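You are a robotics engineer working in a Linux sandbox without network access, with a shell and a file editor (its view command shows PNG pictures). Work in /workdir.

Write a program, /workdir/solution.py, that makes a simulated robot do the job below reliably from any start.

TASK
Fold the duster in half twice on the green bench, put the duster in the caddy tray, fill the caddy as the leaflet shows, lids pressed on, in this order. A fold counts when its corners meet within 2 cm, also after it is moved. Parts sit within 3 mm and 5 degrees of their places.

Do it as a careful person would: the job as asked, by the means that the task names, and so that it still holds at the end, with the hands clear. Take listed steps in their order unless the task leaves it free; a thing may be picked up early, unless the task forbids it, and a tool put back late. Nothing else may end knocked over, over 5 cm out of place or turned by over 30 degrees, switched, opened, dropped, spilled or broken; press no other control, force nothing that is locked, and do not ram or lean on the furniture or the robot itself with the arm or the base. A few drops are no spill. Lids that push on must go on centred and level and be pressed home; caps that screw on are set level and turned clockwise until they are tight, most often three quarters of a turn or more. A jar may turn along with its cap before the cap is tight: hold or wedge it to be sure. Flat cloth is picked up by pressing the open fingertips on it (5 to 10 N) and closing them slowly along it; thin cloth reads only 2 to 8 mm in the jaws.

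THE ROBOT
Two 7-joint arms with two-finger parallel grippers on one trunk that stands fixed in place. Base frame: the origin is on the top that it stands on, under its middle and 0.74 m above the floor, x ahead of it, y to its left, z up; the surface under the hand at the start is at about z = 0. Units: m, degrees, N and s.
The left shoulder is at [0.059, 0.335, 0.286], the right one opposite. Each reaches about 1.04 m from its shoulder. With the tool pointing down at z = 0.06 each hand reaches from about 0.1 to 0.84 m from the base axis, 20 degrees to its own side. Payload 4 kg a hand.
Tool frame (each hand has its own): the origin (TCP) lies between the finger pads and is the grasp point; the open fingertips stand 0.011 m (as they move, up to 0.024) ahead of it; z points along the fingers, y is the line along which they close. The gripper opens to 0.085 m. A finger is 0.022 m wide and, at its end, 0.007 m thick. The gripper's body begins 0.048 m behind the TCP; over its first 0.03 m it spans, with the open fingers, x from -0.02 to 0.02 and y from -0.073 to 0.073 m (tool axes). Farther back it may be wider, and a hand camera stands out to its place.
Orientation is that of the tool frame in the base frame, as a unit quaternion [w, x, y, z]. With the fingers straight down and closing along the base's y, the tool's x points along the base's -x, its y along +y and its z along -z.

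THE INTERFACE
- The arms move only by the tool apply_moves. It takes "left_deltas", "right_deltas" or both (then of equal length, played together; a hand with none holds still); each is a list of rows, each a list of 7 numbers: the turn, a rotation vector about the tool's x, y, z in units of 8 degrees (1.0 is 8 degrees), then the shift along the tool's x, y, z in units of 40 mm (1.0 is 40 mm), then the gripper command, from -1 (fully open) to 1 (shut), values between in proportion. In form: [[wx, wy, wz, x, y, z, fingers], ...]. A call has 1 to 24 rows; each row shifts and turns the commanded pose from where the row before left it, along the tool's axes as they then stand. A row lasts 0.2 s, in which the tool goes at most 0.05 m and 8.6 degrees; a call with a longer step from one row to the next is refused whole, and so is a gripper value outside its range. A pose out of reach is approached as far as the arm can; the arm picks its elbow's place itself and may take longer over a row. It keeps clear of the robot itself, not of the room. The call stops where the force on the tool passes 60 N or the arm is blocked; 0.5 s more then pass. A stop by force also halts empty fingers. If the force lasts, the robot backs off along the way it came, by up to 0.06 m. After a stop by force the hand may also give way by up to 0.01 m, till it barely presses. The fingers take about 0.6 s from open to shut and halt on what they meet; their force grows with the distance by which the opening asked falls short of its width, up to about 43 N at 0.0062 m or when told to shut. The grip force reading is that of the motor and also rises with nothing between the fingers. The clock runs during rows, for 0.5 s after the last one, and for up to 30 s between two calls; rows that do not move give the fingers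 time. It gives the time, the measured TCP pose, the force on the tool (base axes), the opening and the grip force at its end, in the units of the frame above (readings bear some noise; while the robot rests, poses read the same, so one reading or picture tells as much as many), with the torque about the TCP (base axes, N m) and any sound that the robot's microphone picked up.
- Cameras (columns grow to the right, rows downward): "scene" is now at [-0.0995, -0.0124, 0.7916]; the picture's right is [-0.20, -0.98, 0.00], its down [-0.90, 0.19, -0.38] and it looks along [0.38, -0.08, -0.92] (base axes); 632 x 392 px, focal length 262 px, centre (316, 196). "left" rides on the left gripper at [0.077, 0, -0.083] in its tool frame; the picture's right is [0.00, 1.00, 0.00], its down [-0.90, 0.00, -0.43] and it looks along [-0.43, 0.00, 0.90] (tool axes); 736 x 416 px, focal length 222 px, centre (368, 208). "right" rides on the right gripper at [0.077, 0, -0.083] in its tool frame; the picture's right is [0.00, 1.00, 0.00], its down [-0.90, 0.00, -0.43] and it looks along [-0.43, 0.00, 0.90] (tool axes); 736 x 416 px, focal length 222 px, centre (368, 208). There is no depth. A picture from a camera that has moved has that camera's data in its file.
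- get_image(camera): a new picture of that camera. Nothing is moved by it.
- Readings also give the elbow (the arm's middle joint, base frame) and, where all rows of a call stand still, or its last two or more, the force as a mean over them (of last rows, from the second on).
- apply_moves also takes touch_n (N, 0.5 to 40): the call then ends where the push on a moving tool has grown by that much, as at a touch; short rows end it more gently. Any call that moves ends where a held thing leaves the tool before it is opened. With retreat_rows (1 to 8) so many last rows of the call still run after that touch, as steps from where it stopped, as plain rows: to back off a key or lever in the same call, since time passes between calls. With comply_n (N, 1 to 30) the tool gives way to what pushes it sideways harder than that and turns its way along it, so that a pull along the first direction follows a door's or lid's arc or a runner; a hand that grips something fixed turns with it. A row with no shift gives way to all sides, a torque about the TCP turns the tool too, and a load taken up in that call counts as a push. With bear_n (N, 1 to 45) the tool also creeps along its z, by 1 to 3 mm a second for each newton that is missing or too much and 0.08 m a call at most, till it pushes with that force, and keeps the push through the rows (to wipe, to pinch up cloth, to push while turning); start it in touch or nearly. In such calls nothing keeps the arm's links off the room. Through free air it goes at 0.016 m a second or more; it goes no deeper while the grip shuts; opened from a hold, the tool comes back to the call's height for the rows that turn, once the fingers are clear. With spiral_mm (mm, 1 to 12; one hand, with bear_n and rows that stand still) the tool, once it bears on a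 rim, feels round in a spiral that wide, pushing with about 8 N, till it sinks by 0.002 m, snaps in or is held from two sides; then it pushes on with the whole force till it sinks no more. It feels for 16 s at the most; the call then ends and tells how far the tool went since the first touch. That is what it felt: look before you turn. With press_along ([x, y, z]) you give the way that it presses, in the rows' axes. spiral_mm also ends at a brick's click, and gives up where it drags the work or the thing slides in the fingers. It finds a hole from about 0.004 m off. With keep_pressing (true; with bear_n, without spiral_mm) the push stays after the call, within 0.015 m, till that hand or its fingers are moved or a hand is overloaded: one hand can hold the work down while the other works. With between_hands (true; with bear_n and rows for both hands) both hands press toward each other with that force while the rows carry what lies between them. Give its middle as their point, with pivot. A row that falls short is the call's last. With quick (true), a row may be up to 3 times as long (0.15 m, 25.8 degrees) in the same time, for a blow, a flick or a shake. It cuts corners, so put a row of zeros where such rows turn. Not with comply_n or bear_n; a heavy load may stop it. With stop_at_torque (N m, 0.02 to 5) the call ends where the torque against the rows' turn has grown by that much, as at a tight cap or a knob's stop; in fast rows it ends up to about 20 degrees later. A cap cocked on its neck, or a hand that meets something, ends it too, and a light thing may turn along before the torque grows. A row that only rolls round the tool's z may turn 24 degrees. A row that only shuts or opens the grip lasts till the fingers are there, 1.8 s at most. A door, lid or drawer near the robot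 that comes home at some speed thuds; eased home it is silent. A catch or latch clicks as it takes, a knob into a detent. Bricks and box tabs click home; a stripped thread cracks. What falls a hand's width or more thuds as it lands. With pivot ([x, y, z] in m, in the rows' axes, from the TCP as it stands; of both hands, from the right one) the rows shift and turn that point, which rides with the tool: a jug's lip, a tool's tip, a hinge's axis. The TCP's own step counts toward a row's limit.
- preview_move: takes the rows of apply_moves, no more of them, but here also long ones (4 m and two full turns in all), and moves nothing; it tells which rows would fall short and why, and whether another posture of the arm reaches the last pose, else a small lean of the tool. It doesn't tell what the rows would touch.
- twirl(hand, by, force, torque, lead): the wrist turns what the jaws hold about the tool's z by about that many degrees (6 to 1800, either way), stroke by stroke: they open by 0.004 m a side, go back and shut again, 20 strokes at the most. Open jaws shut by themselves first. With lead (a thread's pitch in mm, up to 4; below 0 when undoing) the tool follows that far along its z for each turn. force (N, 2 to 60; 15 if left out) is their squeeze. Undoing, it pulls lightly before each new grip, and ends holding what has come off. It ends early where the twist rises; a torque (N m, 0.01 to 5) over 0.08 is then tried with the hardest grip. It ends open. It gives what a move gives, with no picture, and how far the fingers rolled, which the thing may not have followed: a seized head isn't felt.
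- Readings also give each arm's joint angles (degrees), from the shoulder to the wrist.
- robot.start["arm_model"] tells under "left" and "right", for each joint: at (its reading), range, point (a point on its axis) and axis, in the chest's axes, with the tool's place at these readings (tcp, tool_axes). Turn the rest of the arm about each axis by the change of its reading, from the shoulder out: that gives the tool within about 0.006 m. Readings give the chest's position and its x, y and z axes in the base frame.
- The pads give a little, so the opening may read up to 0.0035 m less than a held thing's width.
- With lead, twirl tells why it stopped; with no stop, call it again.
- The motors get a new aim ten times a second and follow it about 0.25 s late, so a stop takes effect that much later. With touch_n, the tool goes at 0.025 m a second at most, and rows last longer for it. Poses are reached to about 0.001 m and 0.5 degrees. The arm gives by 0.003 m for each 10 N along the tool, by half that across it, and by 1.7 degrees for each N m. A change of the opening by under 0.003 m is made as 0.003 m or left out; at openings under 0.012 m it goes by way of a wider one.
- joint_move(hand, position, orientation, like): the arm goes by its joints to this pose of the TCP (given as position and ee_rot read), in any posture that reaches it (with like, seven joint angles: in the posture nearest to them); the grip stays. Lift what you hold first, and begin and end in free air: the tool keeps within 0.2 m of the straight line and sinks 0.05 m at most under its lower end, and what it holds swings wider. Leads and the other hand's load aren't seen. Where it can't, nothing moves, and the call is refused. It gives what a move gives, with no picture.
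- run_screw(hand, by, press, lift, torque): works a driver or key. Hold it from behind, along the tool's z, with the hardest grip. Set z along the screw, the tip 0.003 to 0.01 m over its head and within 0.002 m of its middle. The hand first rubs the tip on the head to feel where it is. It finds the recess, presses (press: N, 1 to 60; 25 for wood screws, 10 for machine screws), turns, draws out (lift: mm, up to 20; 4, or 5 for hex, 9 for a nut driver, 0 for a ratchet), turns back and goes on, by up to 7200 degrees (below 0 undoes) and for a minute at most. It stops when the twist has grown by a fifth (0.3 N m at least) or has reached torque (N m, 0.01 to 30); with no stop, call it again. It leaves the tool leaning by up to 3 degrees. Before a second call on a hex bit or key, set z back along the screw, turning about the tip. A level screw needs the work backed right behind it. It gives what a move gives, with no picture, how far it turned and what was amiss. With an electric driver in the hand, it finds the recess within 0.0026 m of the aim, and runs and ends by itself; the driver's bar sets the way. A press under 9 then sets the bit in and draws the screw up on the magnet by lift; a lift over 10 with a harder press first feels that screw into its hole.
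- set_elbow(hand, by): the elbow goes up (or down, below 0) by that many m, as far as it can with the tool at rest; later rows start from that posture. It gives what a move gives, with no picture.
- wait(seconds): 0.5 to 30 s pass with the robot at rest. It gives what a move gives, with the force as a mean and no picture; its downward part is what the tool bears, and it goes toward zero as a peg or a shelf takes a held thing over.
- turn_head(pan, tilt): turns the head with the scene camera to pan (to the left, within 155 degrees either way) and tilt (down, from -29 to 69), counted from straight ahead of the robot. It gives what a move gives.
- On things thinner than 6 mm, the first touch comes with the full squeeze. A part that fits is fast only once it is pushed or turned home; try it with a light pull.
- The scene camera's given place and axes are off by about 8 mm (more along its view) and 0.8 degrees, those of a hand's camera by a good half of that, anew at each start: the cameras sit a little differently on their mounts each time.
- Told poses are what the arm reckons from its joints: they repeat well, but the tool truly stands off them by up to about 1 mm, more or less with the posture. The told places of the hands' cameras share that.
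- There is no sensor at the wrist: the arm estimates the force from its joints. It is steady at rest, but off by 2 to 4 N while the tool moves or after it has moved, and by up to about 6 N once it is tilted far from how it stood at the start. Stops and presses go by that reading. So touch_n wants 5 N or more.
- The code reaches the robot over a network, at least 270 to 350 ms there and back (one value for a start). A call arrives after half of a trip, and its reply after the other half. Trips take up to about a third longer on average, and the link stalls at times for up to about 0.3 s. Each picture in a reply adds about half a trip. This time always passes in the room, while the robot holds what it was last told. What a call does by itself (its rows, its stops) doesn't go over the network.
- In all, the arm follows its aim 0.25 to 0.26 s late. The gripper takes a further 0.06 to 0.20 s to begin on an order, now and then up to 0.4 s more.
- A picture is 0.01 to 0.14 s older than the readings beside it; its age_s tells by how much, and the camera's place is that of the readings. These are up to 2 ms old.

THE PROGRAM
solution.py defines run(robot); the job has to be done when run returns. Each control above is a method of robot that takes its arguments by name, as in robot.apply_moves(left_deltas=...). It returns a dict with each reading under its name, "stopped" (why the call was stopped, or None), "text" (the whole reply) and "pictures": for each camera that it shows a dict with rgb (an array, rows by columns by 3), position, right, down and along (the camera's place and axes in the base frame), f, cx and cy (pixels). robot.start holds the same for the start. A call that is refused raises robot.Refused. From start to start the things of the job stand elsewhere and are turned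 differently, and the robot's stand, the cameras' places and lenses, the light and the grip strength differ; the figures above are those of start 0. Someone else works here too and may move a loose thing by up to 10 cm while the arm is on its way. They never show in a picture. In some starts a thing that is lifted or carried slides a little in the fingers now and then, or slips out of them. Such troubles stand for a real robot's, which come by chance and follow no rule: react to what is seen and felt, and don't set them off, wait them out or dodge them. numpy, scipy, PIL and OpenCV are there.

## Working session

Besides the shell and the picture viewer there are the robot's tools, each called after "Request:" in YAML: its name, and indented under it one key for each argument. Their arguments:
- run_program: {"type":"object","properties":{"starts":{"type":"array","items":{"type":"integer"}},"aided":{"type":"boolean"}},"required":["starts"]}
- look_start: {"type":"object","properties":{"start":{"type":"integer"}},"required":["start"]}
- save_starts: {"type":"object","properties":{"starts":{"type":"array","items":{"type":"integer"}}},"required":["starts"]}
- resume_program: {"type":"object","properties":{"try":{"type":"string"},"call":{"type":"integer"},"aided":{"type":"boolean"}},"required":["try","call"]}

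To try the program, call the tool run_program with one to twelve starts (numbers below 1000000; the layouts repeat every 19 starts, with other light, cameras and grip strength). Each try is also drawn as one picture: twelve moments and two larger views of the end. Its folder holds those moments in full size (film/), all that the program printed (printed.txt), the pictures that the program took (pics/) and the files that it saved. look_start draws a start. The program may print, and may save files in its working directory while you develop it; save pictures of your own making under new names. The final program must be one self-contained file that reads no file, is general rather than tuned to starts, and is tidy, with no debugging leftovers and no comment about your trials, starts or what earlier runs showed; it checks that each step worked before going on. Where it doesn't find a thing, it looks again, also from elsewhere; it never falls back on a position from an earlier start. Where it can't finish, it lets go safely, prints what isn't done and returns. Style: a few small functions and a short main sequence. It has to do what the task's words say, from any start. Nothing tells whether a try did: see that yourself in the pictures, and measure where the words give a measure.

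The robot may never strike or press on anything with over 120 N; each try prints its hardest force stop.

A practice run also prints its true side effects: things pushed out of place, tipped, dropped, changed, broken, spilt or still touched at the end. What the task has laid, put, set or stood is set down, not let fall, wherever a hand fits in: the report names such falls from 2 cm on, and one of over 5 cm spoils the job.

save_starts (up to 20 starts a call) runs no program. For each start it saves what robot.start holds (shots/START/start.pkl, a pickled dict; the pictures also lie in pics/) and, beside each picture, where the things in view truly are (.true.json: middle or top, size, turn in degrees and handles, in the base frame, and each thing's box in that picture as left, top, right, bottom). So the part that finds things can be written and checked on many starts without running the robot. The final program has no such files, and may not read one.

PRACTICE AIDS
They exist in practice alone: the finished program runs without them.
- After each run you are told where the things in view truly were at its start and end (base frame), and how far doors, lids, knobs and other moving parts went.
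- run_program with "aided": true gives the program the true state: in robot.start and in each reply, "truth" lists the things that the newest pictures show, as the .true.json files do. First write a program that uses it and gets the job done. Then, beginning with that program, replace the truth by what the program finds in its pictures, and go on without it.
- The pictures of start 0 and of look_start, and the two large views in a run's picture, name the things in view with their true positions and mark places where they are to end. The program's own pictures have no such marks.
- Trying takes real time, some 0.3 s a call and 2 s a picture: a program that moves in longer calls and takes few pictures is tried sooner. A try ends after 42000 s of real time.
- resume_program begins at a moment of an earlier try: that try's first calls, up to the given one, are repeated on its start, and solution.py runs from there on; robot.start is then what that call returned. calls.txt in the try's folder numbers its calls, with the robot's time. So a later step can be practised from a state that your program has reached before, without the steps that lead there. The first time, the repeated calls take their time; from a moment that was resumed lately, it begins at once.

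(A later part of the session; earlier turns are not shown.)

Request:
run_program:
  starts: [238,534,526,234,528,527,236,532,531,512]
  aided: true

```text
start 238: the program ran to its end; ended at 1098 s after 530 calls; force stops 0; side effects: none; picture: runs/129_start238/film.png
truly, at the start (base frame, m): duster middle [0.441, 0.405, 0.019], its own corners [[0.345, 0.358, 0.005], [0.352, 0.431, 0.021], [0.513, 0.407, 0.001], [0.47, 0.313, 0.001]], 22% lying open; green bench top [0.375, -0.085, 0.0], turned 90.0 degrees; caddy tray top [0.415, -0.028, 0.018], turned 90.0 degrees; small oil bottle middle [0.475, -0.448, 0.015], turned -1.0 degrees; small cleaner bottle middle [0.471, -0.32, 0.053], turned -169.0 degrees; small cream bottle middle [0.401, -0.351, 0.053], turned 106.0 degrees; polish tin middle [0.228, 0.046, 0.026], turned 33.0 degrees; polish tin middle [0.195, -0.053, 0.022], turned -79.0 degrees; shine brush middle [0.222, -0.296, 0.028], turned 14.0 degrees; polish knob middle [0.265, -0.365, 0.035], turned 45.0 degrees; polish lid middle [0.199, -0.215, 0.015], turned -52.0 degrees; polish lid middle [0.208, -0.129, 0.017], turned -83.0 degrees; care caddy middle [0.415, -0.107, 0.026], turned -90.0 degrees; caddy board middle [0.365, -0.155, 0.006], turned -90.0 degrees; caddy leaflet middle [0.66, -0.137, 0.133], turned -85.0 degrees
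truly, at the end (base frame, m): duster middle [0.386, 0.283, 0.003], its own corners [[0.427, 0.43, 0.006], [0.438, 0.433, 0.006], [0.232, 0.224, 0.001], [0.238, 0.233, 0.007]], 50% lying open; green bench top [0.375, -0.085, 0.0], turned 90.0 degrees; caddy tray top [0.415, -0.028, 0.018], turned 90.0 degrees; small oil bottle middle [0.475, -0.448, 0.015], turned -1.0 degrees; small cleaner bottle middle [0.471, -0.32, 0.053], turned -169.0 degrees; small cream bottle middle [0.401, -0.351, 0.053], turned 106.0 degrees; polish tin middle [0.228, 0.046, 0.026], turned 33.0 degrees; polish tin middle [0.195, -0.053, 0.022], turned -79.0 degrees; shine brush middle [0.222, -0.296, 0.028], turned 14.0 degrees; polish knob middle [0.265, -0.365, 0.035], turned 45.0 degrees; polish lid middle [0.199, -0.215, 0.015], turned -52.0 degrees; polish lid middle [0.208, -0.129, 0.017], turned -83.0 degrees; care caddy middle [0.415, -0.107, 0.026], turned -90.0 degrees; caddy board middle [0.365, -0.155, 0.006], turned -90.0 degrees; caddy leaflet middle [0.66, -0.137, 0.133], turned -85.0 degrees; leather coin purse middle [0.405, 0.596, 0.008], turned -4.0 degrees
truly, parts that move: brown mailer right inner wall turns from 90 (shut) to 0 (open) degrees: 0 at the start, 0 to 0 on the way, 0 at the end; brown mailer right lid wing turns from 90 (shut) to 0 (open) degrees: 0 at the start, 0 to 0 on the way, 0 at the end; brown mailer right wall top turns from 90 (shut) to 0 (open) degrees: 0 at the start, 0 to 0 on the way, 0 at the end

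start 534: the program ran to its end; ended at 329 s after 139 calls; force stops 0; side effects: none; picture: runs/129_start534/film.png
truly, at the start (base frame, m): duster middle [0.385, 0.302, 0.017], its own corners [[0.294, 0.245, 0.001], [0.292, 0.323, 0.018], [0.478, 0.327, 0.001], [0.451, 0.223, 0.001]], 25% lying open; green bench top [0.375, -0.185, 0.0], turned 90.0 degrees; caddy tray top [0.415, -0.128, 0.018], turned 90.0 degrees; small oil bottle middle [0.335, -0.545, 0.015], turned -1.0 degrees; small cleaner bottle middle [0.305, -0.423, 0.053], turned 77.0 degrees; small cream bottle middle [0.383, -0.432, 0.053], turned -52.0 degrees; polish tin middle [0.213, -0.021, 0.026], turned -176.0 degrees; polish tin middle [0.192, -0.11, 0.021], turned 115.0 degrees; shine brush middle [0.234, -0.507, 0.023], turned 149.0 degrees; polish knob middle [0.413, -0.547, 0.014], turned -157.0 degrees; polish lid middle [0.26, -0.311, 0.017], turned -22.0 degrees; polish lid middle [0.225, -0.192, 0.017], turned -94.0 degrees; care caddy middle [0.415, -0.207, 0.026], turned -90.0 degrees; caddy board middle [0.365, -0.255, 0.006], turned -90.0 degrees; caddy leaflet middle [0.648, -0.245, 0.133], turned -89.0 degrees
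truly, at the end (base frame, m): duster middle [0.341, 0.11, 0.004], its own corners [[0.27, 0.183, 0.004], [0.284, 0.18, 0.001], [0.268, 0.18, 0.001], [0.269, 0.18, 0.003]], 26% lying open; green bench top [0.375, -0.185, 0.0], turned 90.0 degrees; caddy tray top [0.415, -0.128, 0.018], turned 90.0 degrees; small oil bottle middle [0.335, -0.545, 0.015], turned -1.0 degrees; small cleaner bottle middle [0.305, -0.423, 0.053], turned 77.0 degrees; small cream bottle middle [0.383, -0.432, 0.053], turned -52.0 degrees; polish tin middle [0.213, -0.021, 0.026], turned -176.0 degrees; polish tin middle [0.192, -0.11, 0.021], turned 115.0 degrees; shine brush middle [0.234, -0.507, 0.023], turned 149.0 degrees; polish knob middle [0.413, -0.547, 0.014], turned -157.0 degrees; polish lid middle [0.26, -0.311, 0.017], turned -22.0 degrees; polish lid middle [0.225, -0.192, 0.017], turned -94.0 degrees; care caddy middle [0.415, -0.207, 0.026], turned -90.0 degrees; caddy board middle [0.365, -0.255, 0.006], turned -90.0 degrees; caddy leaflet middle [0.648, -0.245, 0.133], turned -89.0 degrees
truly, parts that move: brown mailer right inner wall turns from 90 (shut) to 0 (open) degrees: 0 at the start, 0 to 0 on the way, 0 at the end; brown mailer right wall top turns from 90 (shut) to 0 (open) degrees: 0 at the start, 0 to 0 on the way, 0 at the end; brown mailer right outer wall turns from 90 (shut) to 0 (open) degrees: -0 at the start, -0 to -0 on the way, -0 at the end

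start 526: the program ran to its end; ended at 1017 s after 478 calls; force stops 0; side effects: none; picture: runs/129_start526/film.png
truly, at the start (base frame, m): duster middle [0.453, 0.41, 0.02], its own corners [[0.364, 0.356, 0.011], [0.371, 0.443, 0.003], [0.518, 0.391, 0.001], [0.481, 0.316, 0.001]], 21% lying open; green bench top [0.375, -0.085, 0.0], turned 90.0 degrees; caddy tray top [0.415, -0.028, 0.018], turned 90.0 degrees; small oil bottle middle [0.475, -0.372, 0.053], turned 134.0 degrees; small cleaner bottle middle [0.365, -0.335, 0.053], turned 68.0 degrees; small cream bottle middle [0.164, -0.337, 0.015], turned 89.0 degrees; polish tin middle [0.271, 0.028, 0.026], turned -87.0 degrees; polish tin middle [0.195, 0.014, 0.022], turned -17.0 degrees; shine brush middle [0.276, -0.332, 0.028], turned 4.0 degrees; polish knob middle [0.318, -0.459, 0.014], turned 170.0 degrees; polish lid middle [0.25, -0.217, 0.017], turned 90.0 degrees; polish lid middle [0.215, -0.116, 0.017], turned -87.0 degrees; care caddy middle [0.415, -0.107, 0.026], turned -90.0 degrees; caddy board middle [0.365, -0.155, 0.006], turned -90.0 degrees; caddy leaflet middle [0.65, -0.174, 0.133], turned -89.0 degrees
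truly, at the end (base frame, m): duster middle [0.4, 0.283, 0.003], its own corners [[0.239, 0.149, 0.001], [0.322, 0.377, 0.002], [0.561, 0.416, 0.002], [0.467, 0.189, 0.001]], 90% lying open; green bench top [0.375, -0.085, 0.0], turned 90.0 degrees; caddy tray top [0.415, -0.028, 0.018], turned 90.0 degrees; small oil bottle middle [0.475, -0.372, 0.053], turned 134.0 degrees; small cleaner bottle middle [0.365, -0.335, 0.053], turned 68.0 degrees; small cream bottle middle [0.164, -0.337, 0.015], turned 89.0 degrees; polish tin middle [0.271, 0.028, 0.026], turned -87.0 degrees; polish tin middle [0.195, 0.014, 0.022], turned -17.0 degrees; shine brush middle [0.276, -0.332, 0.028], turned 4.0 degrees; polish knob middle [0.318, -0.459, 0.014], turned 170.0 degrees; polish lid middle [0.25, -0.217, 0.017], turned 90.0 degrees; polish lid middle [0.215, -0.116, 0.017], turned -87.0 degrees; care caddy middle [0.415, -0.107, 0.026], turned -90.0 degrees; caddy board middle [0.365, -0.155, 0.006], turned -90.0 degrees; caddy leaflet middle [0.65, -0.174, 0.133], turned -89.0 degrees; balm tin middle [0.275, 0.596, 0.008], turned -85.0 degrees
truly, parts that move: brown mailer right inner wall turns from 90 (shut) to 0 (open) degrees: 0 at the start, 0 to 0 on the way, 0 at the end; brown mailer right wall top turns from 90 (shut) to 0 (open) degrees: 0 at the start, 0 to 0 on the way, 0 at the end
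duster: the duster is not in the fingers; trying again

start 234: the program ran to its end; ended at 1024 s after 506 calls; force stops 0; side effects: none; picture: runs/129_start234/film.png
truly, at the start (base frame, m): duster middle [0.351, 0.312, 0.018], its own corners [[0.27, 0.253, 0.003], [0.262, 0.338, 0.017], [0.457, 0.339, 0.001], [0.426, 0.237, 0.001]], 25% lying open; green bench top [0.375, -0.185, 0.0], turned 90.0 degrees; caddy tray top [0.415, -0.128, 0.018], turned 90.0 degrees; small oil bottle middle [0.218, -0.531, 0.015], turned 0.0 degrees; small cleaner bottle middle [0.213, -0.439, 0.053], turned -131.0 degrees; small cream bottle middle [0.378, -0.417, 0.053], turned -77.0 degrees; polish tin middle [0.216, -0.031, 0.026], turned -171.0 degrees; polish tin middle [0.275, -0.105, 0.026], turned -167.0 degrees; shine brush middle [0.443, -0.52, 0.014], turned 6.0 degrees; polish knob middle [0.312, -0.48, 0.035], turned 154.0 degrees; polish lid middle [0.24, -0.338, 0.017], turned 67.0 degrees; polish lid middle [0.2, -0.24, 0.015], turned 103.0 degrees; care caddy middle [0.415, -0.207, 0.026], turned -90.0 degrees; caddy board middle [0.365, -0.255, 0.006], turned -90.0 degrees; caddy leaflet middle [0.652, -0.183, 0.133], turned -89.0 degrees
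truly, at the end (base frame, m): duster middle [0.474, 0.146, 0.01], its own corners [[0.579, 0.166, 0.005], [0.486, 0.093, 0.001], [0.418, 0.005, 0.001], [0.574, 0.173, 0.012]], 32% lying open; green bench top [0.375, -0.185, 0.0], turned 90.0 degrees; caddy tray top [0.415, -0.128, 0.018], turned 90.0 degrees; small oil bottle middle [0.218, -0.531, 0.015], turned 0.0 degrees; small cleaner bottle middle [0.213, -0.439, 0.053], turned -131.0 degrees; small cream bottle middle [0.378, -0.417, 0.053], turned -77.0 degrees; polish tin middle [0.216, -0.031, 0.026], turned -171.0 degrees; polish tin middle [0.275, -0.105, 0.026], turned -167.0 degrees; shine brush middle [0.443, -0.52, 0.014], turned 6.0 degrees; polish knob middle [0.312, -0.48, 0.035], turned 154.0 degrees; polish lid middle [0.24, -0.338, 0.017], turned 67.0 degrees; polish lid middle [0.2, -0.24, 0.015], turned 103.0 degrees; care caddy middle [0.415, -0.207, 0.026], turned -90.0 degrees; caddy board middle [0.365, -0.255, 0.006], turned -90.0 degrees; caddy leaflet middle [0.652, -0.183, 0.133], turned -89.0 degrees; leather coin purse middle [0.405, 0.496, 0.008], turned -4.0 degrees
truly, parts that move: brown mailer right inner wall turns from 90 (shut) to 0 (open) degrees: 0 at the start, 0 to 0 on the way, 0 at the end; brown mailer right wall top turns from 90 (shut) to 0 (open) degrees: 0 at the start, 0 to 0 on the way, 0 at the end; brown mailer right lid wing turns from 90 (shut) to 0 (open) degrees: 0 at the start, 0 to 0 on the way, 0 at the end

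start 528: the program ran to its end; ended at 1057 s after 516 calls; force stops 0; side effects: none; picture: runs/129_start528/film.png
truly, at the start (base frame, m): duster middle [0.378, 0.254, 0.018], its own corners [[0.296, 0.187, 0.016], [0.28, 0.258, 0.017], [0.452, 0.273, 0.001], [0.41, 0.158, 0.001]], 23% lying open; green bench top [0.375, -0.185, 0.0], turned 90.0 degrees; caddy tray top [0.415, -0.128, 0.018], turned 90.0 degrees; small oil bottle middle [0.379, -0.531, 0.015], turned 0.0 degrees; small cleaner bottle middle [0.29, -0.478, 0.053], turned 20.0 degrees; small cream bottle middle [0.436, -0.457, 0.053], turned -20.0 degrees; polish tin middle [0.234, -0.023, 0.026], turned 66.0 degrees; polish tin middle [0.25, -0.145, 0.026], turned -90.0 degrees; shine brush middle [0.19, -0.52, 0.014], turned 147.0 degrees; polish knob middle [0.138, -0.385, 0.014], turned -101.0 degrees; polish lid middle [0.192, -0.311, 0.013], turned -6.0 degrees; polish lid middle [0.25, -0.218, 0.017], turned -4.0 degrees; caddy leaflet middle [0.654, -0.172, 0.133], turned -89.0 degrees; care caddy middle [0.415, -0.207, 0.026], turned -90.0 degrees
truly, at the end (base frame, m): duster middle [0.427, 0.245, 0.003], its own corners [[0.546, 0.396, 0.001], [0.566, 0.125, 0.005], [0.303, 0.09, 0.007], [0.28, 0.379, 0.01]], 86% lying open; green bench top [0.375, -0.185, 0.0], turned 90.0 degrees; caddy tray top [0.415, -0.128, 0.018], turned 90.0 degrees; small oil bottle middle [0.379, -0.531, 0.015], turned 0.0 degrees; small cleaner bottle middle [0.29, -0.478, 0.053], turned 20.0 degrees; small cream bottle middle [0.436, -0.457, 0.053], turned -20.0 degrees; polish tin middle [0.234, -0.023, 0.026], turned 66.0 degrees; polish tin middle [0.25, -0.145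, 0.026], turned -90.0 degrees; shine brush middle [0.19, -0.52, 0.014], turned 147.0 degrees; polish knob middle [0.138, -0.385, 0.014], turned -101.0 degrees; polish lid middle [0.192, -0.311, 0.013], turned -6.0 degrees; polish lid middle [0.25, -0.218, 0.017], turned -4.0 degrees; care caddy middle [0.415, -0.207, 0.026], turned -90.0 degrees; caddy board middle [0.365, -0.255, 0.006], turned -90.0 degrees; caddy leaflet middle [0.654, -0.172, 0.133], turned -89.0 degrees; leather coin purse middle [0.405, 0.496, 0.008], turned -4.0 degrees
truly, parts that move: brown mailer right inner wall turns from 90 (shut) to 0 (open) degrees: 0 at the start, 0 to 0 on the way, 0 at the end; brown mailer right outer wall turns from 90 (shut) to 0 (open) degrees: -0 at the start, -0 to -0 on the way, -0 at the end; brown mailer right wall top turns from 90 (shut) to 0 (open) degrees: 0 at the start, 0 to 0 on the way, 0 at the end; brown mailer right lid wing turns from 90 (shut) to 0 (open) degrees: 0 at the start, 0 to 0 on the way, 0 at the end

start 527: the program ran to its end; ended at 1041 s after 466 calls; force stops 0; side effects: none; picture: runs/129_start527/film.png
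truly, at the start (base frame, m): duster middle [0.422, 0.319, 0.019], its own corners [[0.34, 0.262, 0.001], [0.331, 0.354, 0.009], [0.495, 0.312, 0.001], [0.468, 0.227, 0.001]], 25% lying open; green bench top [0.375, -0.185, 0.0], turned 90.0 degrees; caddy tray top [0.415, -0.128, 0.018], turned 90.0 degrees; small oil bottle middle [0.413, -0.546, 0.015], turned 0.0 degrees; small cleaner bottle middle [0.236, -0.42, 0.053], turned -17.0 degrees; small cream bottle middle [0.351, -0.425, 0.053], turned -45.0 degrees; polish tin middle [0.24, -0.041, 0.026], turned 76.0 degrees; polish tin middle [0.248, -0.127, 0.026], turned 31.0 degrees; shine brush middle [0.191, -0.473, 0.024], turned -3.0 degrees; polish knob middle [0.283, -0.546, 0.014], turned 8.0 degrees; polish lid middle [0.217, -0.323, 0.017], turned 165.0 degrees; polish lid middle [0.261, -0.221, 0.017], turned 140.0 degrees; caddy leaflet middle [0.671, -0.16, 0.133], turned -92.0 degrees; care caddy middle [0.415, -0.207, 0.026], turned -90.0 degrees; caddy board middle [0.365, -0.255, 0.006], turned -90.0 degrees
truly, at the end (base frame, m): duster middle [0.42, 0.255, 0.006], its own corners [[0.515, 0.298, 0.002], [0.538, 0.137, 0.001], [0.319, 0.098, 0.001], [0.281, 0.381, 0.018]], 75% lying open; green bench top [0.375, -0.185, 0.0], turned 90.0 degrees; caddy tray top [0.415, -0.128, 0.018], turned 90.0 degrees; small oil bottle middle [0.413, -0.546, 0.015], turned 0.0 degrees; small cleaner bottle middle [0.236, -0.42, 0.053], turned -17.0 degrees; small cream bottle middle [0.351, -0.425, 0.053], turned -45.0 degrees; polish tin middle [0.24, -0.041, 0.026], turned 76.0 degrees; polish tin middle [0.248, -0.127, 0.026], turned 31.0 degrees; shine brush middle [0.191, -0.473, 0.024],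 turned -3.0 degrees; polish knob middle [0.283, -0.546, 0.014], turned 8.0 degrees; polish lid middle [0.217, -0.323, 0.017], turned 165.0 degrees; polish lid middle [0.261, -0.221, 0.017], turned 140.0 degrees; care caddy middle [0.415, -0.207, 0.026], turned -90.0 degrees; caddy board middle [0.365, -0.255, 0.006], turned -90.0 degrees; caddy leaflet middle [0.671, -0.16, 0.133], turned -92.0 degrees; leather coin purse middle [0.405, 0.496, 0.008], turned -4.0 degrees
truly, parts that move: brown mailer right inner wall turns from 90 (shut) to 0 (open) degrees: 0 at the start, 0 to 0 on the way, 0 at the end; brown mailer right wall top turns from 90 (shut) to 0 (open) degrees: 0 at the start, 0 to 0 on the way, 0 at the end; brown mailer right lid wing turns from 90 (shut) to 0 (open) degrees: 0 at the start, 0 to 0 on the way, 0 at the end; brown mailer right front ear turns from 90 (shut) to 0 (open) degrees: -0 at the start, -0 to -0 on the way, -0 at the end

start 236: the program ran to its end; ended at 1084 s after 538 calls; force stops 0; side effects: none; picture: runs/129_start236/film.png
truly, at the start (base frame, m): duster middle [0.329, 0.331, 0.017], its own corners [[0.239, 0.271, 0.006], [0.24, 0.351, 0.009], [0.41, 0.35, 0.001], [0.349, 0.234, 0.001]], 25% lying open; green bench top [0.375, -0.185, 0.0], turned 90.0 degrees; caddy tray top [0.415, -0.128, 0.018], turned 90.0 degrees; small oil bottle middle [0.452, -0.418, 0.053], turned -179.0 degrees; small cleaner bottle middle [0.504, -0.44, 0.053], turned -78.0 degrees; small cream bottle middle [0.315, -0.532, 0.015], turned -176.0 degrees; polish tin middle [0.256, -0.041, 0.026], turned -117.0 degrees; polish tin middle [0.25, -0.145, 0.026], turned -90.0 degrees; polish knob middle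 [0.373, -0.43, 0.035], turned 89.0 degrees; polish lid middle [0.221, -0.317, 0.017], turned -162.0 degrees; polish lid middle [0.214, -0.237, 0.017], turned 175.0 degrees; care caddy middle [0.415, -0.207, 0.026], turned -90.0 degrees; caddy board middle [0.365, -0.255, 0.006], turned -90.0 degrees; caddy leaflet middle [0.675, -0.188, 0.133], turned -90.0 degrees
truly, at the end (base frame, m): duster middle [0.38, 0.23, 0.003], its own corners [[0.429, 0.382, 0.002], [0.44, 0.361, 0.004], [0.226, 0.174, 0.001], [0.23, 0.175, 0.006]], 51% lying open; green bench top [0.375, -0.185, 0.0], turned 90.0 degrees; caddy tray top [0.415, -0.128, 0.018], turned 90.0 degrees; small oil bottle middle [0.452, -0.418, 0.053], turned -179.0 degrees; small cleaner bottle middle [0.504, -0.44, 0.053], turned -78.0 degrees; small cream bottle middle [0.315, -0.532, 0.015], turned -176.0 degrees; polish tin middle [0.256, -0.041, 0.026], turned -117.0 degrees; polish tin middle [0.25, -0.145, 0.026], turned -90.0 degrees; shine brush middle [0.165, -0.433, 0.014], turned 77.0 degrees; polish knob middle [0.373, -0.43, 0.035], turned 89.0 degrees; polish lid middle [0.221, -0.317, 0.017], turned -162.0 degrees; polish lid middle [0.214, -0.237, 0.017], turned 175.0 degrees; care caddy middle [0.415, -0.207, 0.026], turned -90.0 degrees; caddy board middle [0.365, -0.255, 0.006], turned -90.0 degrees; caddy leaflet middle [0.675, -0.188, 0.133], turned -90.0 degrees; leather coin purse middle [0.405, 0.496, 0.008], turned -4.0 degrees
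truly, parts that move: brown mailer right inner wall turns from 90 (shut) to 0 (open) degrees: 0 at the start, 0 to 0 on the way, 0 at the end; brown mailer right outer wall turns from 90 (shut) to 0 (open) degrees: -0 at the start, -0 to -0 on the way, -0 at the end; brown mailer right wall top turns from 90 (shut) to 0 (open) degrees: 0 at the start, 0 to 0 on the way, 0 at the end

start 532: the program ran to its end; ended at 1014 s after 485 calls; force stops 0; side effects: none; picture: runs/129_start532/film.png
truly, at the start (base frame, m): duster middle [0.365, 0.42, 0.017], its own corners [[0.29, 0.347, 0.012], [0.268, 0.432, 0.014], [0.429, 0.43, 0.001], [0.409, 0.327, 0.001]], 25% lying open; green bench top [0.375, -0.085, 0.0], turned 90.0 degrees; caddy tray top [0.415, -0.028, 0.018], turned 90.0 degrees; small oil bottle middle [0.147, -0.386, 0.015], turned -90.0 degrees; small cleaner bottle middle [0.269, -0.431, 0.015], turned 180.0 degrees; small cream bottle middle [0.278, -0.203, 0.053], turned 119.0 degrees; polish tin middle [0.195, 0.052, 0.022], turned -177.0 degrees; polish tin middle [0.272, -0.048, 0.026], turned 83.0 degrees; shine brush middle [0.187, -0.301, 0.023], turned 127.0 degrees; polish knob middle [0.357, -0.447, 0.014], turned -37.0 degrees; polish lid middle [0.466, -0.357, 0.017], turned 21.0 degrees; polish lid middle [0.201, -0.122, 0.016], turned -10.0 degrees; care caddy middle [0.415, -0.107, 0.026], turned -90.0 degrees; caddy leaflet middle [0.664, -0.065, 0.133], turned -93.0 degrees; caddy board middle [0.365, -0.155, 0.006], turned -90.0 degrees
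truly, at the end (base frame, m): duster middle [0.452, 0.305, 0.003], its own corners [[0.307, 0.436, 0.001], [0.339, 0.151, 0.001], [0.603, 0.17, 0.001], [0.574, 0.466, 0.008]], 89% lying open; green bench top [0.375, -0.085, 0.0], turned 90.0 degrees; caddy tray top [0.415, -0.028, 0.018], turned 90.0 degrees; small oil bottle middle [0.147, -0.386, 0.015], turned -90.0 degrees; small cleaner bottle middle [0.269, -0.431, 0.015], turned 180.0 degrees; small cream bottle middle [0.278, -0.203, 0.053], turned 119.0 degrees; polish tin middle [0.195, 0.052, 0.022], turned -177.0 degrees; polish tin middle [0.272, -0.048, 0.026], turned 83.0 degrees; shine brush middle [0.187, -0.301, 0.023], turned 127.0 degrees; polish knob middle [0.357, -0.447, 0.014], turned -37.0 degrees; polish lid middle [0.466, -0.357, 0.017], turned 21.0 degrees; polish lid middle [0.201, -0.122, 0.016], turned -10.0 degrees; care caddy middle [0.415, -0.107, 0.026], turned -90.0 degrees; caddy board middle [0.365, -0.155, 0.006], turned -90.0 degrees; caddy leaflet middle [0.664, -0.065, 0.133], turned -93.0 degrees; leather coin purse middle [0.405, 0.596, 0.008], turned -4.0 degrees
truly, parts that move: brown mailer right inner wall turns from 90 (shut) to 0 (open) degrees: 0 at the start, 0 to 0 on the way, 0 at the end; brown mailer right lid wing turns from 90 (shut) to 0 (open) degrees: 0 at the start, 0 to 0 on the way, 0 at the end; brown mailer right wall top turns from 90 (shut) to 0 (open) degrees: 0 at the start, 0 to 0 on the way, 0 at the end

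start 531: the program ran to its end; ended at 1050 s after 501 calls; force stops 0; side effects: none; picture: runs/129_start531/film.png
truly, at the start (base frame, m): duster middle [0.341, 0.354, 0.02], its own corners [[0.29, 0.325, 0.001], [0.259, 0.388, 0.008], [0.353, 0.327, 0.05], [0.395, 0.26, 0.001]], 20% lying open; green bench top [0.375, -0.135, 0.0], turned 90.0 degrees; caddy tray top [0.415, -0.078, 0.018], turned 90.0 degrees; small oil bottle middle [0.391, -0.481, 0.015], turned 0.0 degrees; small cleaner bottle middle [0.509, -0.429, 0.053], turned -2.0 degrees; small cream bottle middle [0.413, -0.37, 0.053], turned 23.0 degrees; polish tin middle [0.219, -0.016, 0.026], turned 172.0 degrees; polish tin middle [0.211, -0.095, 0.026], turned 57.0 degrees; shine brush middle [0.2, -0.347, 0.027], turned -177.0 degrees; polish knob middle [0.297, -0.395, 0.035], turned -90.0 degrees; polish lid middle [0.25, -0.267, 0.017], turned 90.0 degrees; polish lid middle [0.207, -0.188, 0.017], turned 166.0 degrees; care caddy middle [0.415, -0.157, 0.026], turned -90.0 degrees; caddy board middle [0.365, -0.205, 0.006], turned -90.0 degrees; caddy leaflet middle [0.671, -0.203, 0.133], turned -87.0 degrees
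truly, at the end (base frame, m): duster middle [0.42, 0.314, 0.004], its own corners [[0.528, 0.483, 0.001], [0.299, 0.398, 0.01], [0.329, 0.153, 0.001], [0.577, 0.192, 0.005]], 83% lying open; green bench top [0.375, -0.135, 0.0], turned 90.0 degrees; caddy tray top [0.415, -0.078, 0.018], turned 90.0 degrees; small oil bottle middle [0.391, -0.481, 0.015], turned 0.0 degrees; small cleaner bottle middle [0.509, -0.429, 0.053], turned -2.0 degrees; small cream bottle middle [0.413, -0.37, 0.053], turned 23.0 degrees; polish tin middle [0.219, -0.016, 0.026], turned 172.0 degrees; polish tin middle [0.211, -0.095, 0.026], turned 57.0 degrees; shine brush middle [0.2, -0.347, 0.027], turned -177.0 degrees; polish knob middle [0.297, -0.395, 0.035], turned -90.0 degrees; polish lid middle [0.25, -0.267, 0.017], turned 90.0 degrees; polish lid middle [0.207, -0.188, 0.017], turned 166.0 degrees; care caddy middle [0.415, -0.157, 0.026], turned -90.0 degrees; caddy board middle [0.365, -0.205, 0.006], turned -90.0 degrees; caddy leaflet middle [0.671, -0.203, 0.133], turned -87.0 degrees; leather coin purse middle [0.405, 0.546, 0.008], turned -4.0 degrees
truly, parts that move: brown mailer right inner wall turns from 90 (shut) to 0 (open) degrees: 0 at the start, 0 to 0 on the way, 0 at the end; brown mailer right wall top turns from 90 (shut) to 0 (open) degrees: 0 at the start, 0 to 0 on the way, 0 at the end; brown mailer right lid wing turns from 90 (shut) to 0 (open) degrees: 0 at the start, 0 to 0 on the way, 0 at the end; brown mailer right front ear turns from 90 (shut) to 0 (open) degrees: -0 at the start, -0 to -0 on the way, -0 at the end; brown mailer right outer wall turns from 90 (shut) to 0 (open) degrees: -0 at the start, -0 to -0 on the way, -0 at the end
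duster: the fingers closed on nothing; trying again

start 512: the program ran to its end; ended at 1009 s after 484 calls; force stops 0; side effects: none; picture: runs/129_start512/film.png
truly, at the start (base frame, m): duster middle [0.341, 0.354, 0.02], its own corners [[0.29, 0.325, 0.001], [0.259, 0.388, 0.008], [0.353, 0.327, 0.05], [0.395, 0.26, 0.001]], 20% lying open; green bench top [0.375, -0.135, 0.0], turned 90.0 degrees; caddy tray top [0.415, -0.078, 0.018], turned 90.0 degrees; small oil bottle middle [0.391, -0.481, 0.015], turned 0.0 degrees; small cleaner bottle middle [0.509, -0.429, 0.053], turned -2.0 degrees; small cream bottle middle [0.413, -0.37, 0.053], turned 23.0 degrees; polish tin middle [0.219, -0.016, 0.026], turned 172.0 degrees; polish tin middle [0.211, -0.095, 0.026], turned 57.0 degrees; shine brush middle [0.2, -0.347, 0.027], turned -177.0 degrees; polish knob middle [0.297, -0.395, 0.035], turned -90.0 degrees; polish lid middle [0.25, -0.267, 0.017], turned 90.0 degrees; polish lid middle [0.207, -0.188, 0.017], turned 166.0 degrees; care caddy middle [0.415, -0.157, 0.026], turned -90.0 degrees; caddy leaflet middle [0.671, -0.203, 0.133], turned -87.0 degrees; caddy board middle [0.365, -0.205, 0.006], turned -90.0 degrees
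truly, at the end (base frame, m): duster middle [0.388, 0.209, 0.002], its own corners [[0.476, 0.031, 0.001], [0.281, 0.094, 0.006], [0.368, 0.371, 0.003], [0.565, 0.305, 0.001]], 85% lying open; green bench top [0.375, -0.135, 0.0], turned 90.0 degrees; caddy tray top [0.415, -0.078, 0.018], turned 90.0 degrees; small oil bottle middle [0.391, -0.481, 0.015], turned 0.0 degrees; small cleaner bottle middle [0.509, -0.429, 0.053], turned -2.0 degrees; small cream bottle middle [0.413, -0.37, 0.053], turned 23.0 degrees; polish tin middle [0.219, -0.016, 0.026], turned 172.0 degrees; polish tin middle [0.211, -0.095, 0.026], turned 57.0 degrees; shine brush middle [0.2, -0.347, 0.027], turned -177.0 degrees; polish knob middle [0.297, -0.395, 0.035], turned -90.0 degrees; polish lid middle [0.25, -0.267, 0.017], turned 90.0 degrees; polish lid middle [0.207, -0.188, 0.017], turned 166.0 degrees; care caddy middle [0.415, -0.157, 0.026], turned -90.0 degrees; caddy board middle [0.365, -0.205, 0.006], turned -90.0 degrees; caddy leaflet middle [0.671, -0.203, 0.133], turned -87.0 degrees; balm tin middle [0.275, 0.546, 0.008], turned -85.0 degrees
truly, parts that move: brown mailer right outer wall turns from 90 (shut) to 0 (open) degrees: -0 at the start, -0 to -0 on the way, -0 at the end; brown mailer right inner wall turns from 90 (shut) to 0 (open) degrees: 0 at the start, 0 to 0 on the way, 0 at the end; brown mailer right wall top turns from 90 (shut) to 0 (open) degrees: 0 at the start, 0 to 0 on the way, 0 at the end; brown mailer right front ear turns from 90 (shut) to 0 (open) degrees: -0 at the start, -0 to -0 on the way, -0 at the end; brown mailer right lid wing turns from 90 (shut) to 0 (open) degrees: 0 at the start, 0 to 0 on the way, 0 at the end
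```

```bash
cd /workdir && cp dev/fallback_122.py solution.py; for d in runs/129_*; do echo "== ${d#runs/} views $(grep -c VIEW $d/log.txt)"; (grep -h "VIEW.*GAP\|ACT G\|ACT F\|ACT R\|CRASH\|END" $d/log.txt; grep VIEW $d/log.txt | tail -1 | grep -v GAP) | sed -E 's/^\[ *[0-9]*\] //; s/VIEW [0-9]+ //; s/open [0-9.]+ //; s/(L [0-9None]+) \[[0-9,]*\]/\1/' | cut -c1-120 | tr '\n' '|'; echo; done
```

```text
== 129_start234 views 27
t 249 L 2 [150,294,149,294] w 1 hem 4 GAP [2,3] z[3,2,1,1]|ACT FORCED 2|t 942 L 2 [149,301,145,295] w 2 hem 13 GAP [11,19] z[2,3,1,11]|ACT REJECT|t 1023 L None [116,165,289,155] w 11 hem 20 2h3 3-41|
== 129_start236 views 30
t 220 L 2 [294,148,294,149] w 1 hem 6 GAP [3,4] z[3,3,1,1]|ACT G[43,31]|t 329 L 4 [148,152,145,150] w 1 hem 6 GAP 16 [[1,4,4],[16,1,1],[0,0,1],[1,1,2]]|ACT FORCED 4|t 987 L 2 [296,150,294,146] w 2 hem 5 GAP [27,4] z[1,3,1,4]|ACT G[19,43]|t 1084 L 2 [292,145,290,146] w 3 hem 8 GAP [24,6] z[2,4,1,6]|
== 129_start238 views 30
t 216 L 2 [147,293,150,295] w 1 hem 4 GAP [3,5] z[3,4,1,1]|ACT G[43,43]|t 322 L 4 [149,152,146,150] w 1 hem 4 GAP 12 [[0,7,6],[9,0,1],[0,0,3],[1,4,4]]|ACT FORCED 4|t 990 L 2 [295,149,297,147] w 1 hem 6 GAP [4,7] z[9,5,1,6]|ACT G[23,40]|t 1097 L 2 [293,146,288,146] w 4 hem 10 GAP [11,12] z[6,6,1,7]|
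== 129_start512 views 27
t 610 L 2 [146,297,148,295] w 2 hem 4 GAP [8,4] z[1,9,4,1]|ACT FORCED 2|t 1009 L None [290,250,288,247] w 3 hem 43 D357/354 q0 a0.850 off [45,42,2,4] z[1,6,3,1] -hh-|
== 129_start526 views 28
t 244 L 2 [149,294,148,295] w 2 hem 6 GAP [3,5] z[3,3,1,1]|ACT G[44,48]|t 354 L 4 [149,152,146,149] w 1 hem 5 GAP 15 [[2,6,4],[15,2,1],[0,0,1],[1,3,3]]|ACT FORCED 4|t 589 L 2 [149,290,143,293] w 3 hem 7 GAP [10,26] z[1,3,2,1]|t 596 L 2 [148,290,143,294] w 3 hem 8 GAP [10,26] z[1,3,2,1]|t 1016 L None D418/237 q44 a0.921 off [5,68,5,79] z[1,2,2,1] hh|
== 129_start527 views 25
t 267 L 2 [293,149,295,149] w 1 hem 4 GAP [3,5] z[2,2,1,1]|ACT G[48,32]|t 370 L 4 [148,151,146,150] w 1 hem 7 GAP 16 [[0,2,5],[15,3,1],[0,0,1],[-1,0,3]]|ACT FORCED 4|t 412 L None [140,125,141,153] w 4 hem 8 GAP 68 [[-46,50,1],[-5,35,1],[0,0,3],[-19,47,1]]|t 459 L None [131,157,114,124] w 5 hem 7 GAP 46 [[6,-42,1],[31,-3,1],[0,0,1],[23,-10,4]]|t 484 L None [130,146,150,142] w 3 hem 4 GAP 36 [[3,-30,1],[34,-11,1],[0,0,1],[26,-19,4]]|t 508 L 4 [142,145,149,150] w 4 hem 13 GAP 46 [[12,-15,7],[46,6,1],[0,0,1],[21,2,1]]|t 514 L 4 [143,148,150,148] w 4 hem 12 GAP 46 [[12,-15,7],[46,6,1],[0,0,1],[21,2,1]]|ACT REJECT|t 1040 L None [312,280,184,261] w 21 hem 4 2h1 1h3 3h18|
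== 129_start528 views 29
t 326 L 2 [149,295,149,294] w 1 hem 4 GAP [4,4] z[3,4,1,1]|ACT FORCED 2|t 445 L 2 [146,294,145,298] w 7 hem 14 GAP [16,10] z[3,6,2,1]|t 451 L 2 [144,293,146,298] w 6 hem 14 GAP [16,10] z[3,6,2,1]|ACT REJECT|t 634 L 2 [147,297,145,290] w 3 hem 10 GAP [5,9] z[3,5,1,1]|t 640 L 2 [147,297,145,290] w 3 hem 10 GAP [5,9] z[3,5,1,1]|ACT REJECT|t 1056 L None [294,260,283,250] w 9 hem 4 D391/383 q12 a0.872 off [3,2,10,16] z[1,5,7,10] hhhh|
== 129_start531 views 28
t 1049 L None [289,235,293,248] w 12 hem 5 D385/346 q12 a0.829 off [2,43,2,1] z[1,10,1,5] hhh|
== 129_start532 views 26
t 223 L 2 [293,149,293,149] w 1 hem 4 GAP [2,4] z[3,3,1,1]|ACT G[52,56]|t 339 L 4 [150,153,147,150] w 2 hem 6 GAP 13 [[1,4,6],[11,2,1],[0,0,1],[-1,0,4]]|ACT FORCED 4|t 1013 L None [284,265,295,260] w 5 hem 4 D398/393 q6 a0.895 off [4,4,2,1] z[1,1,1,8] hhhh|
== 129_start534 views 6
t 224 L 2 [148,293,149,295] w 1 hem 4 GAP [3,3] z[3,2,1,1]|ACT G[48,32]|t 328 L 4 [147,153,147,149] w 2 hem 7 GAP 16 [[2,3,4],[16,0,1],[0,0,1],[1,0,3]]|
```

```bash
cd /workdir && cp dev/src_122/*.py src/ && python3 - <<'E'
def edit(p,a,b):
    s=open(p).read(); assert s.count(a)==1,a; open(p,'w').write(s.replace(a,b))
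edit('/workdir/src/80_cloth_see.py','''        return next((layers for layers in FOLDED if neat and self.misfit(layers) < 0.012), None)
''','''        return next((layers for layers in FOLDED if neat and self.misfit(layers) < 0.012), None)

    @property
    def still_folded(self):
        """Whether both folds hold after the duster was carried, which fans its layers out a little."""
        return self.waviness < 0.012 and self.hem_depth < 0.018 and self.misfit(4) < 0.015
''')
edit('/workdir/src/85_cloth.py','if view.layers == 4 and in_tray(rig, view.middle, -0.06):','if in_tray(rig, view.middle, -0.06) and view.still_folded:')
E
python3 dev/tidy.py && python3 dev/unused.py; diff dev/fallback_122.py solution.py; cp solution.py dev/cand_130.py; grep -n "^SIDE" solution.py
```

```text
2175 lines
unused []
attrs unused set()
undefined set()
longest 147 lines 2174
1593a1594,1598
>     @property
>     def still_folded(self):
>         """Whether both folds hold after the duster was carried, which fans its layers out a little."""
>         return self.waviness < 0.012 and self.hem_depth < 0.018 and self.misfit(4) < 0.015
> 
2101c2106
<             if view.layers == 4 and in_tray(rig, view.middle, -0.06):
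---
>             if in_tray(rig, view.middle, -0.06) and view.still_folded:
1329:SIDE = 0.292
```

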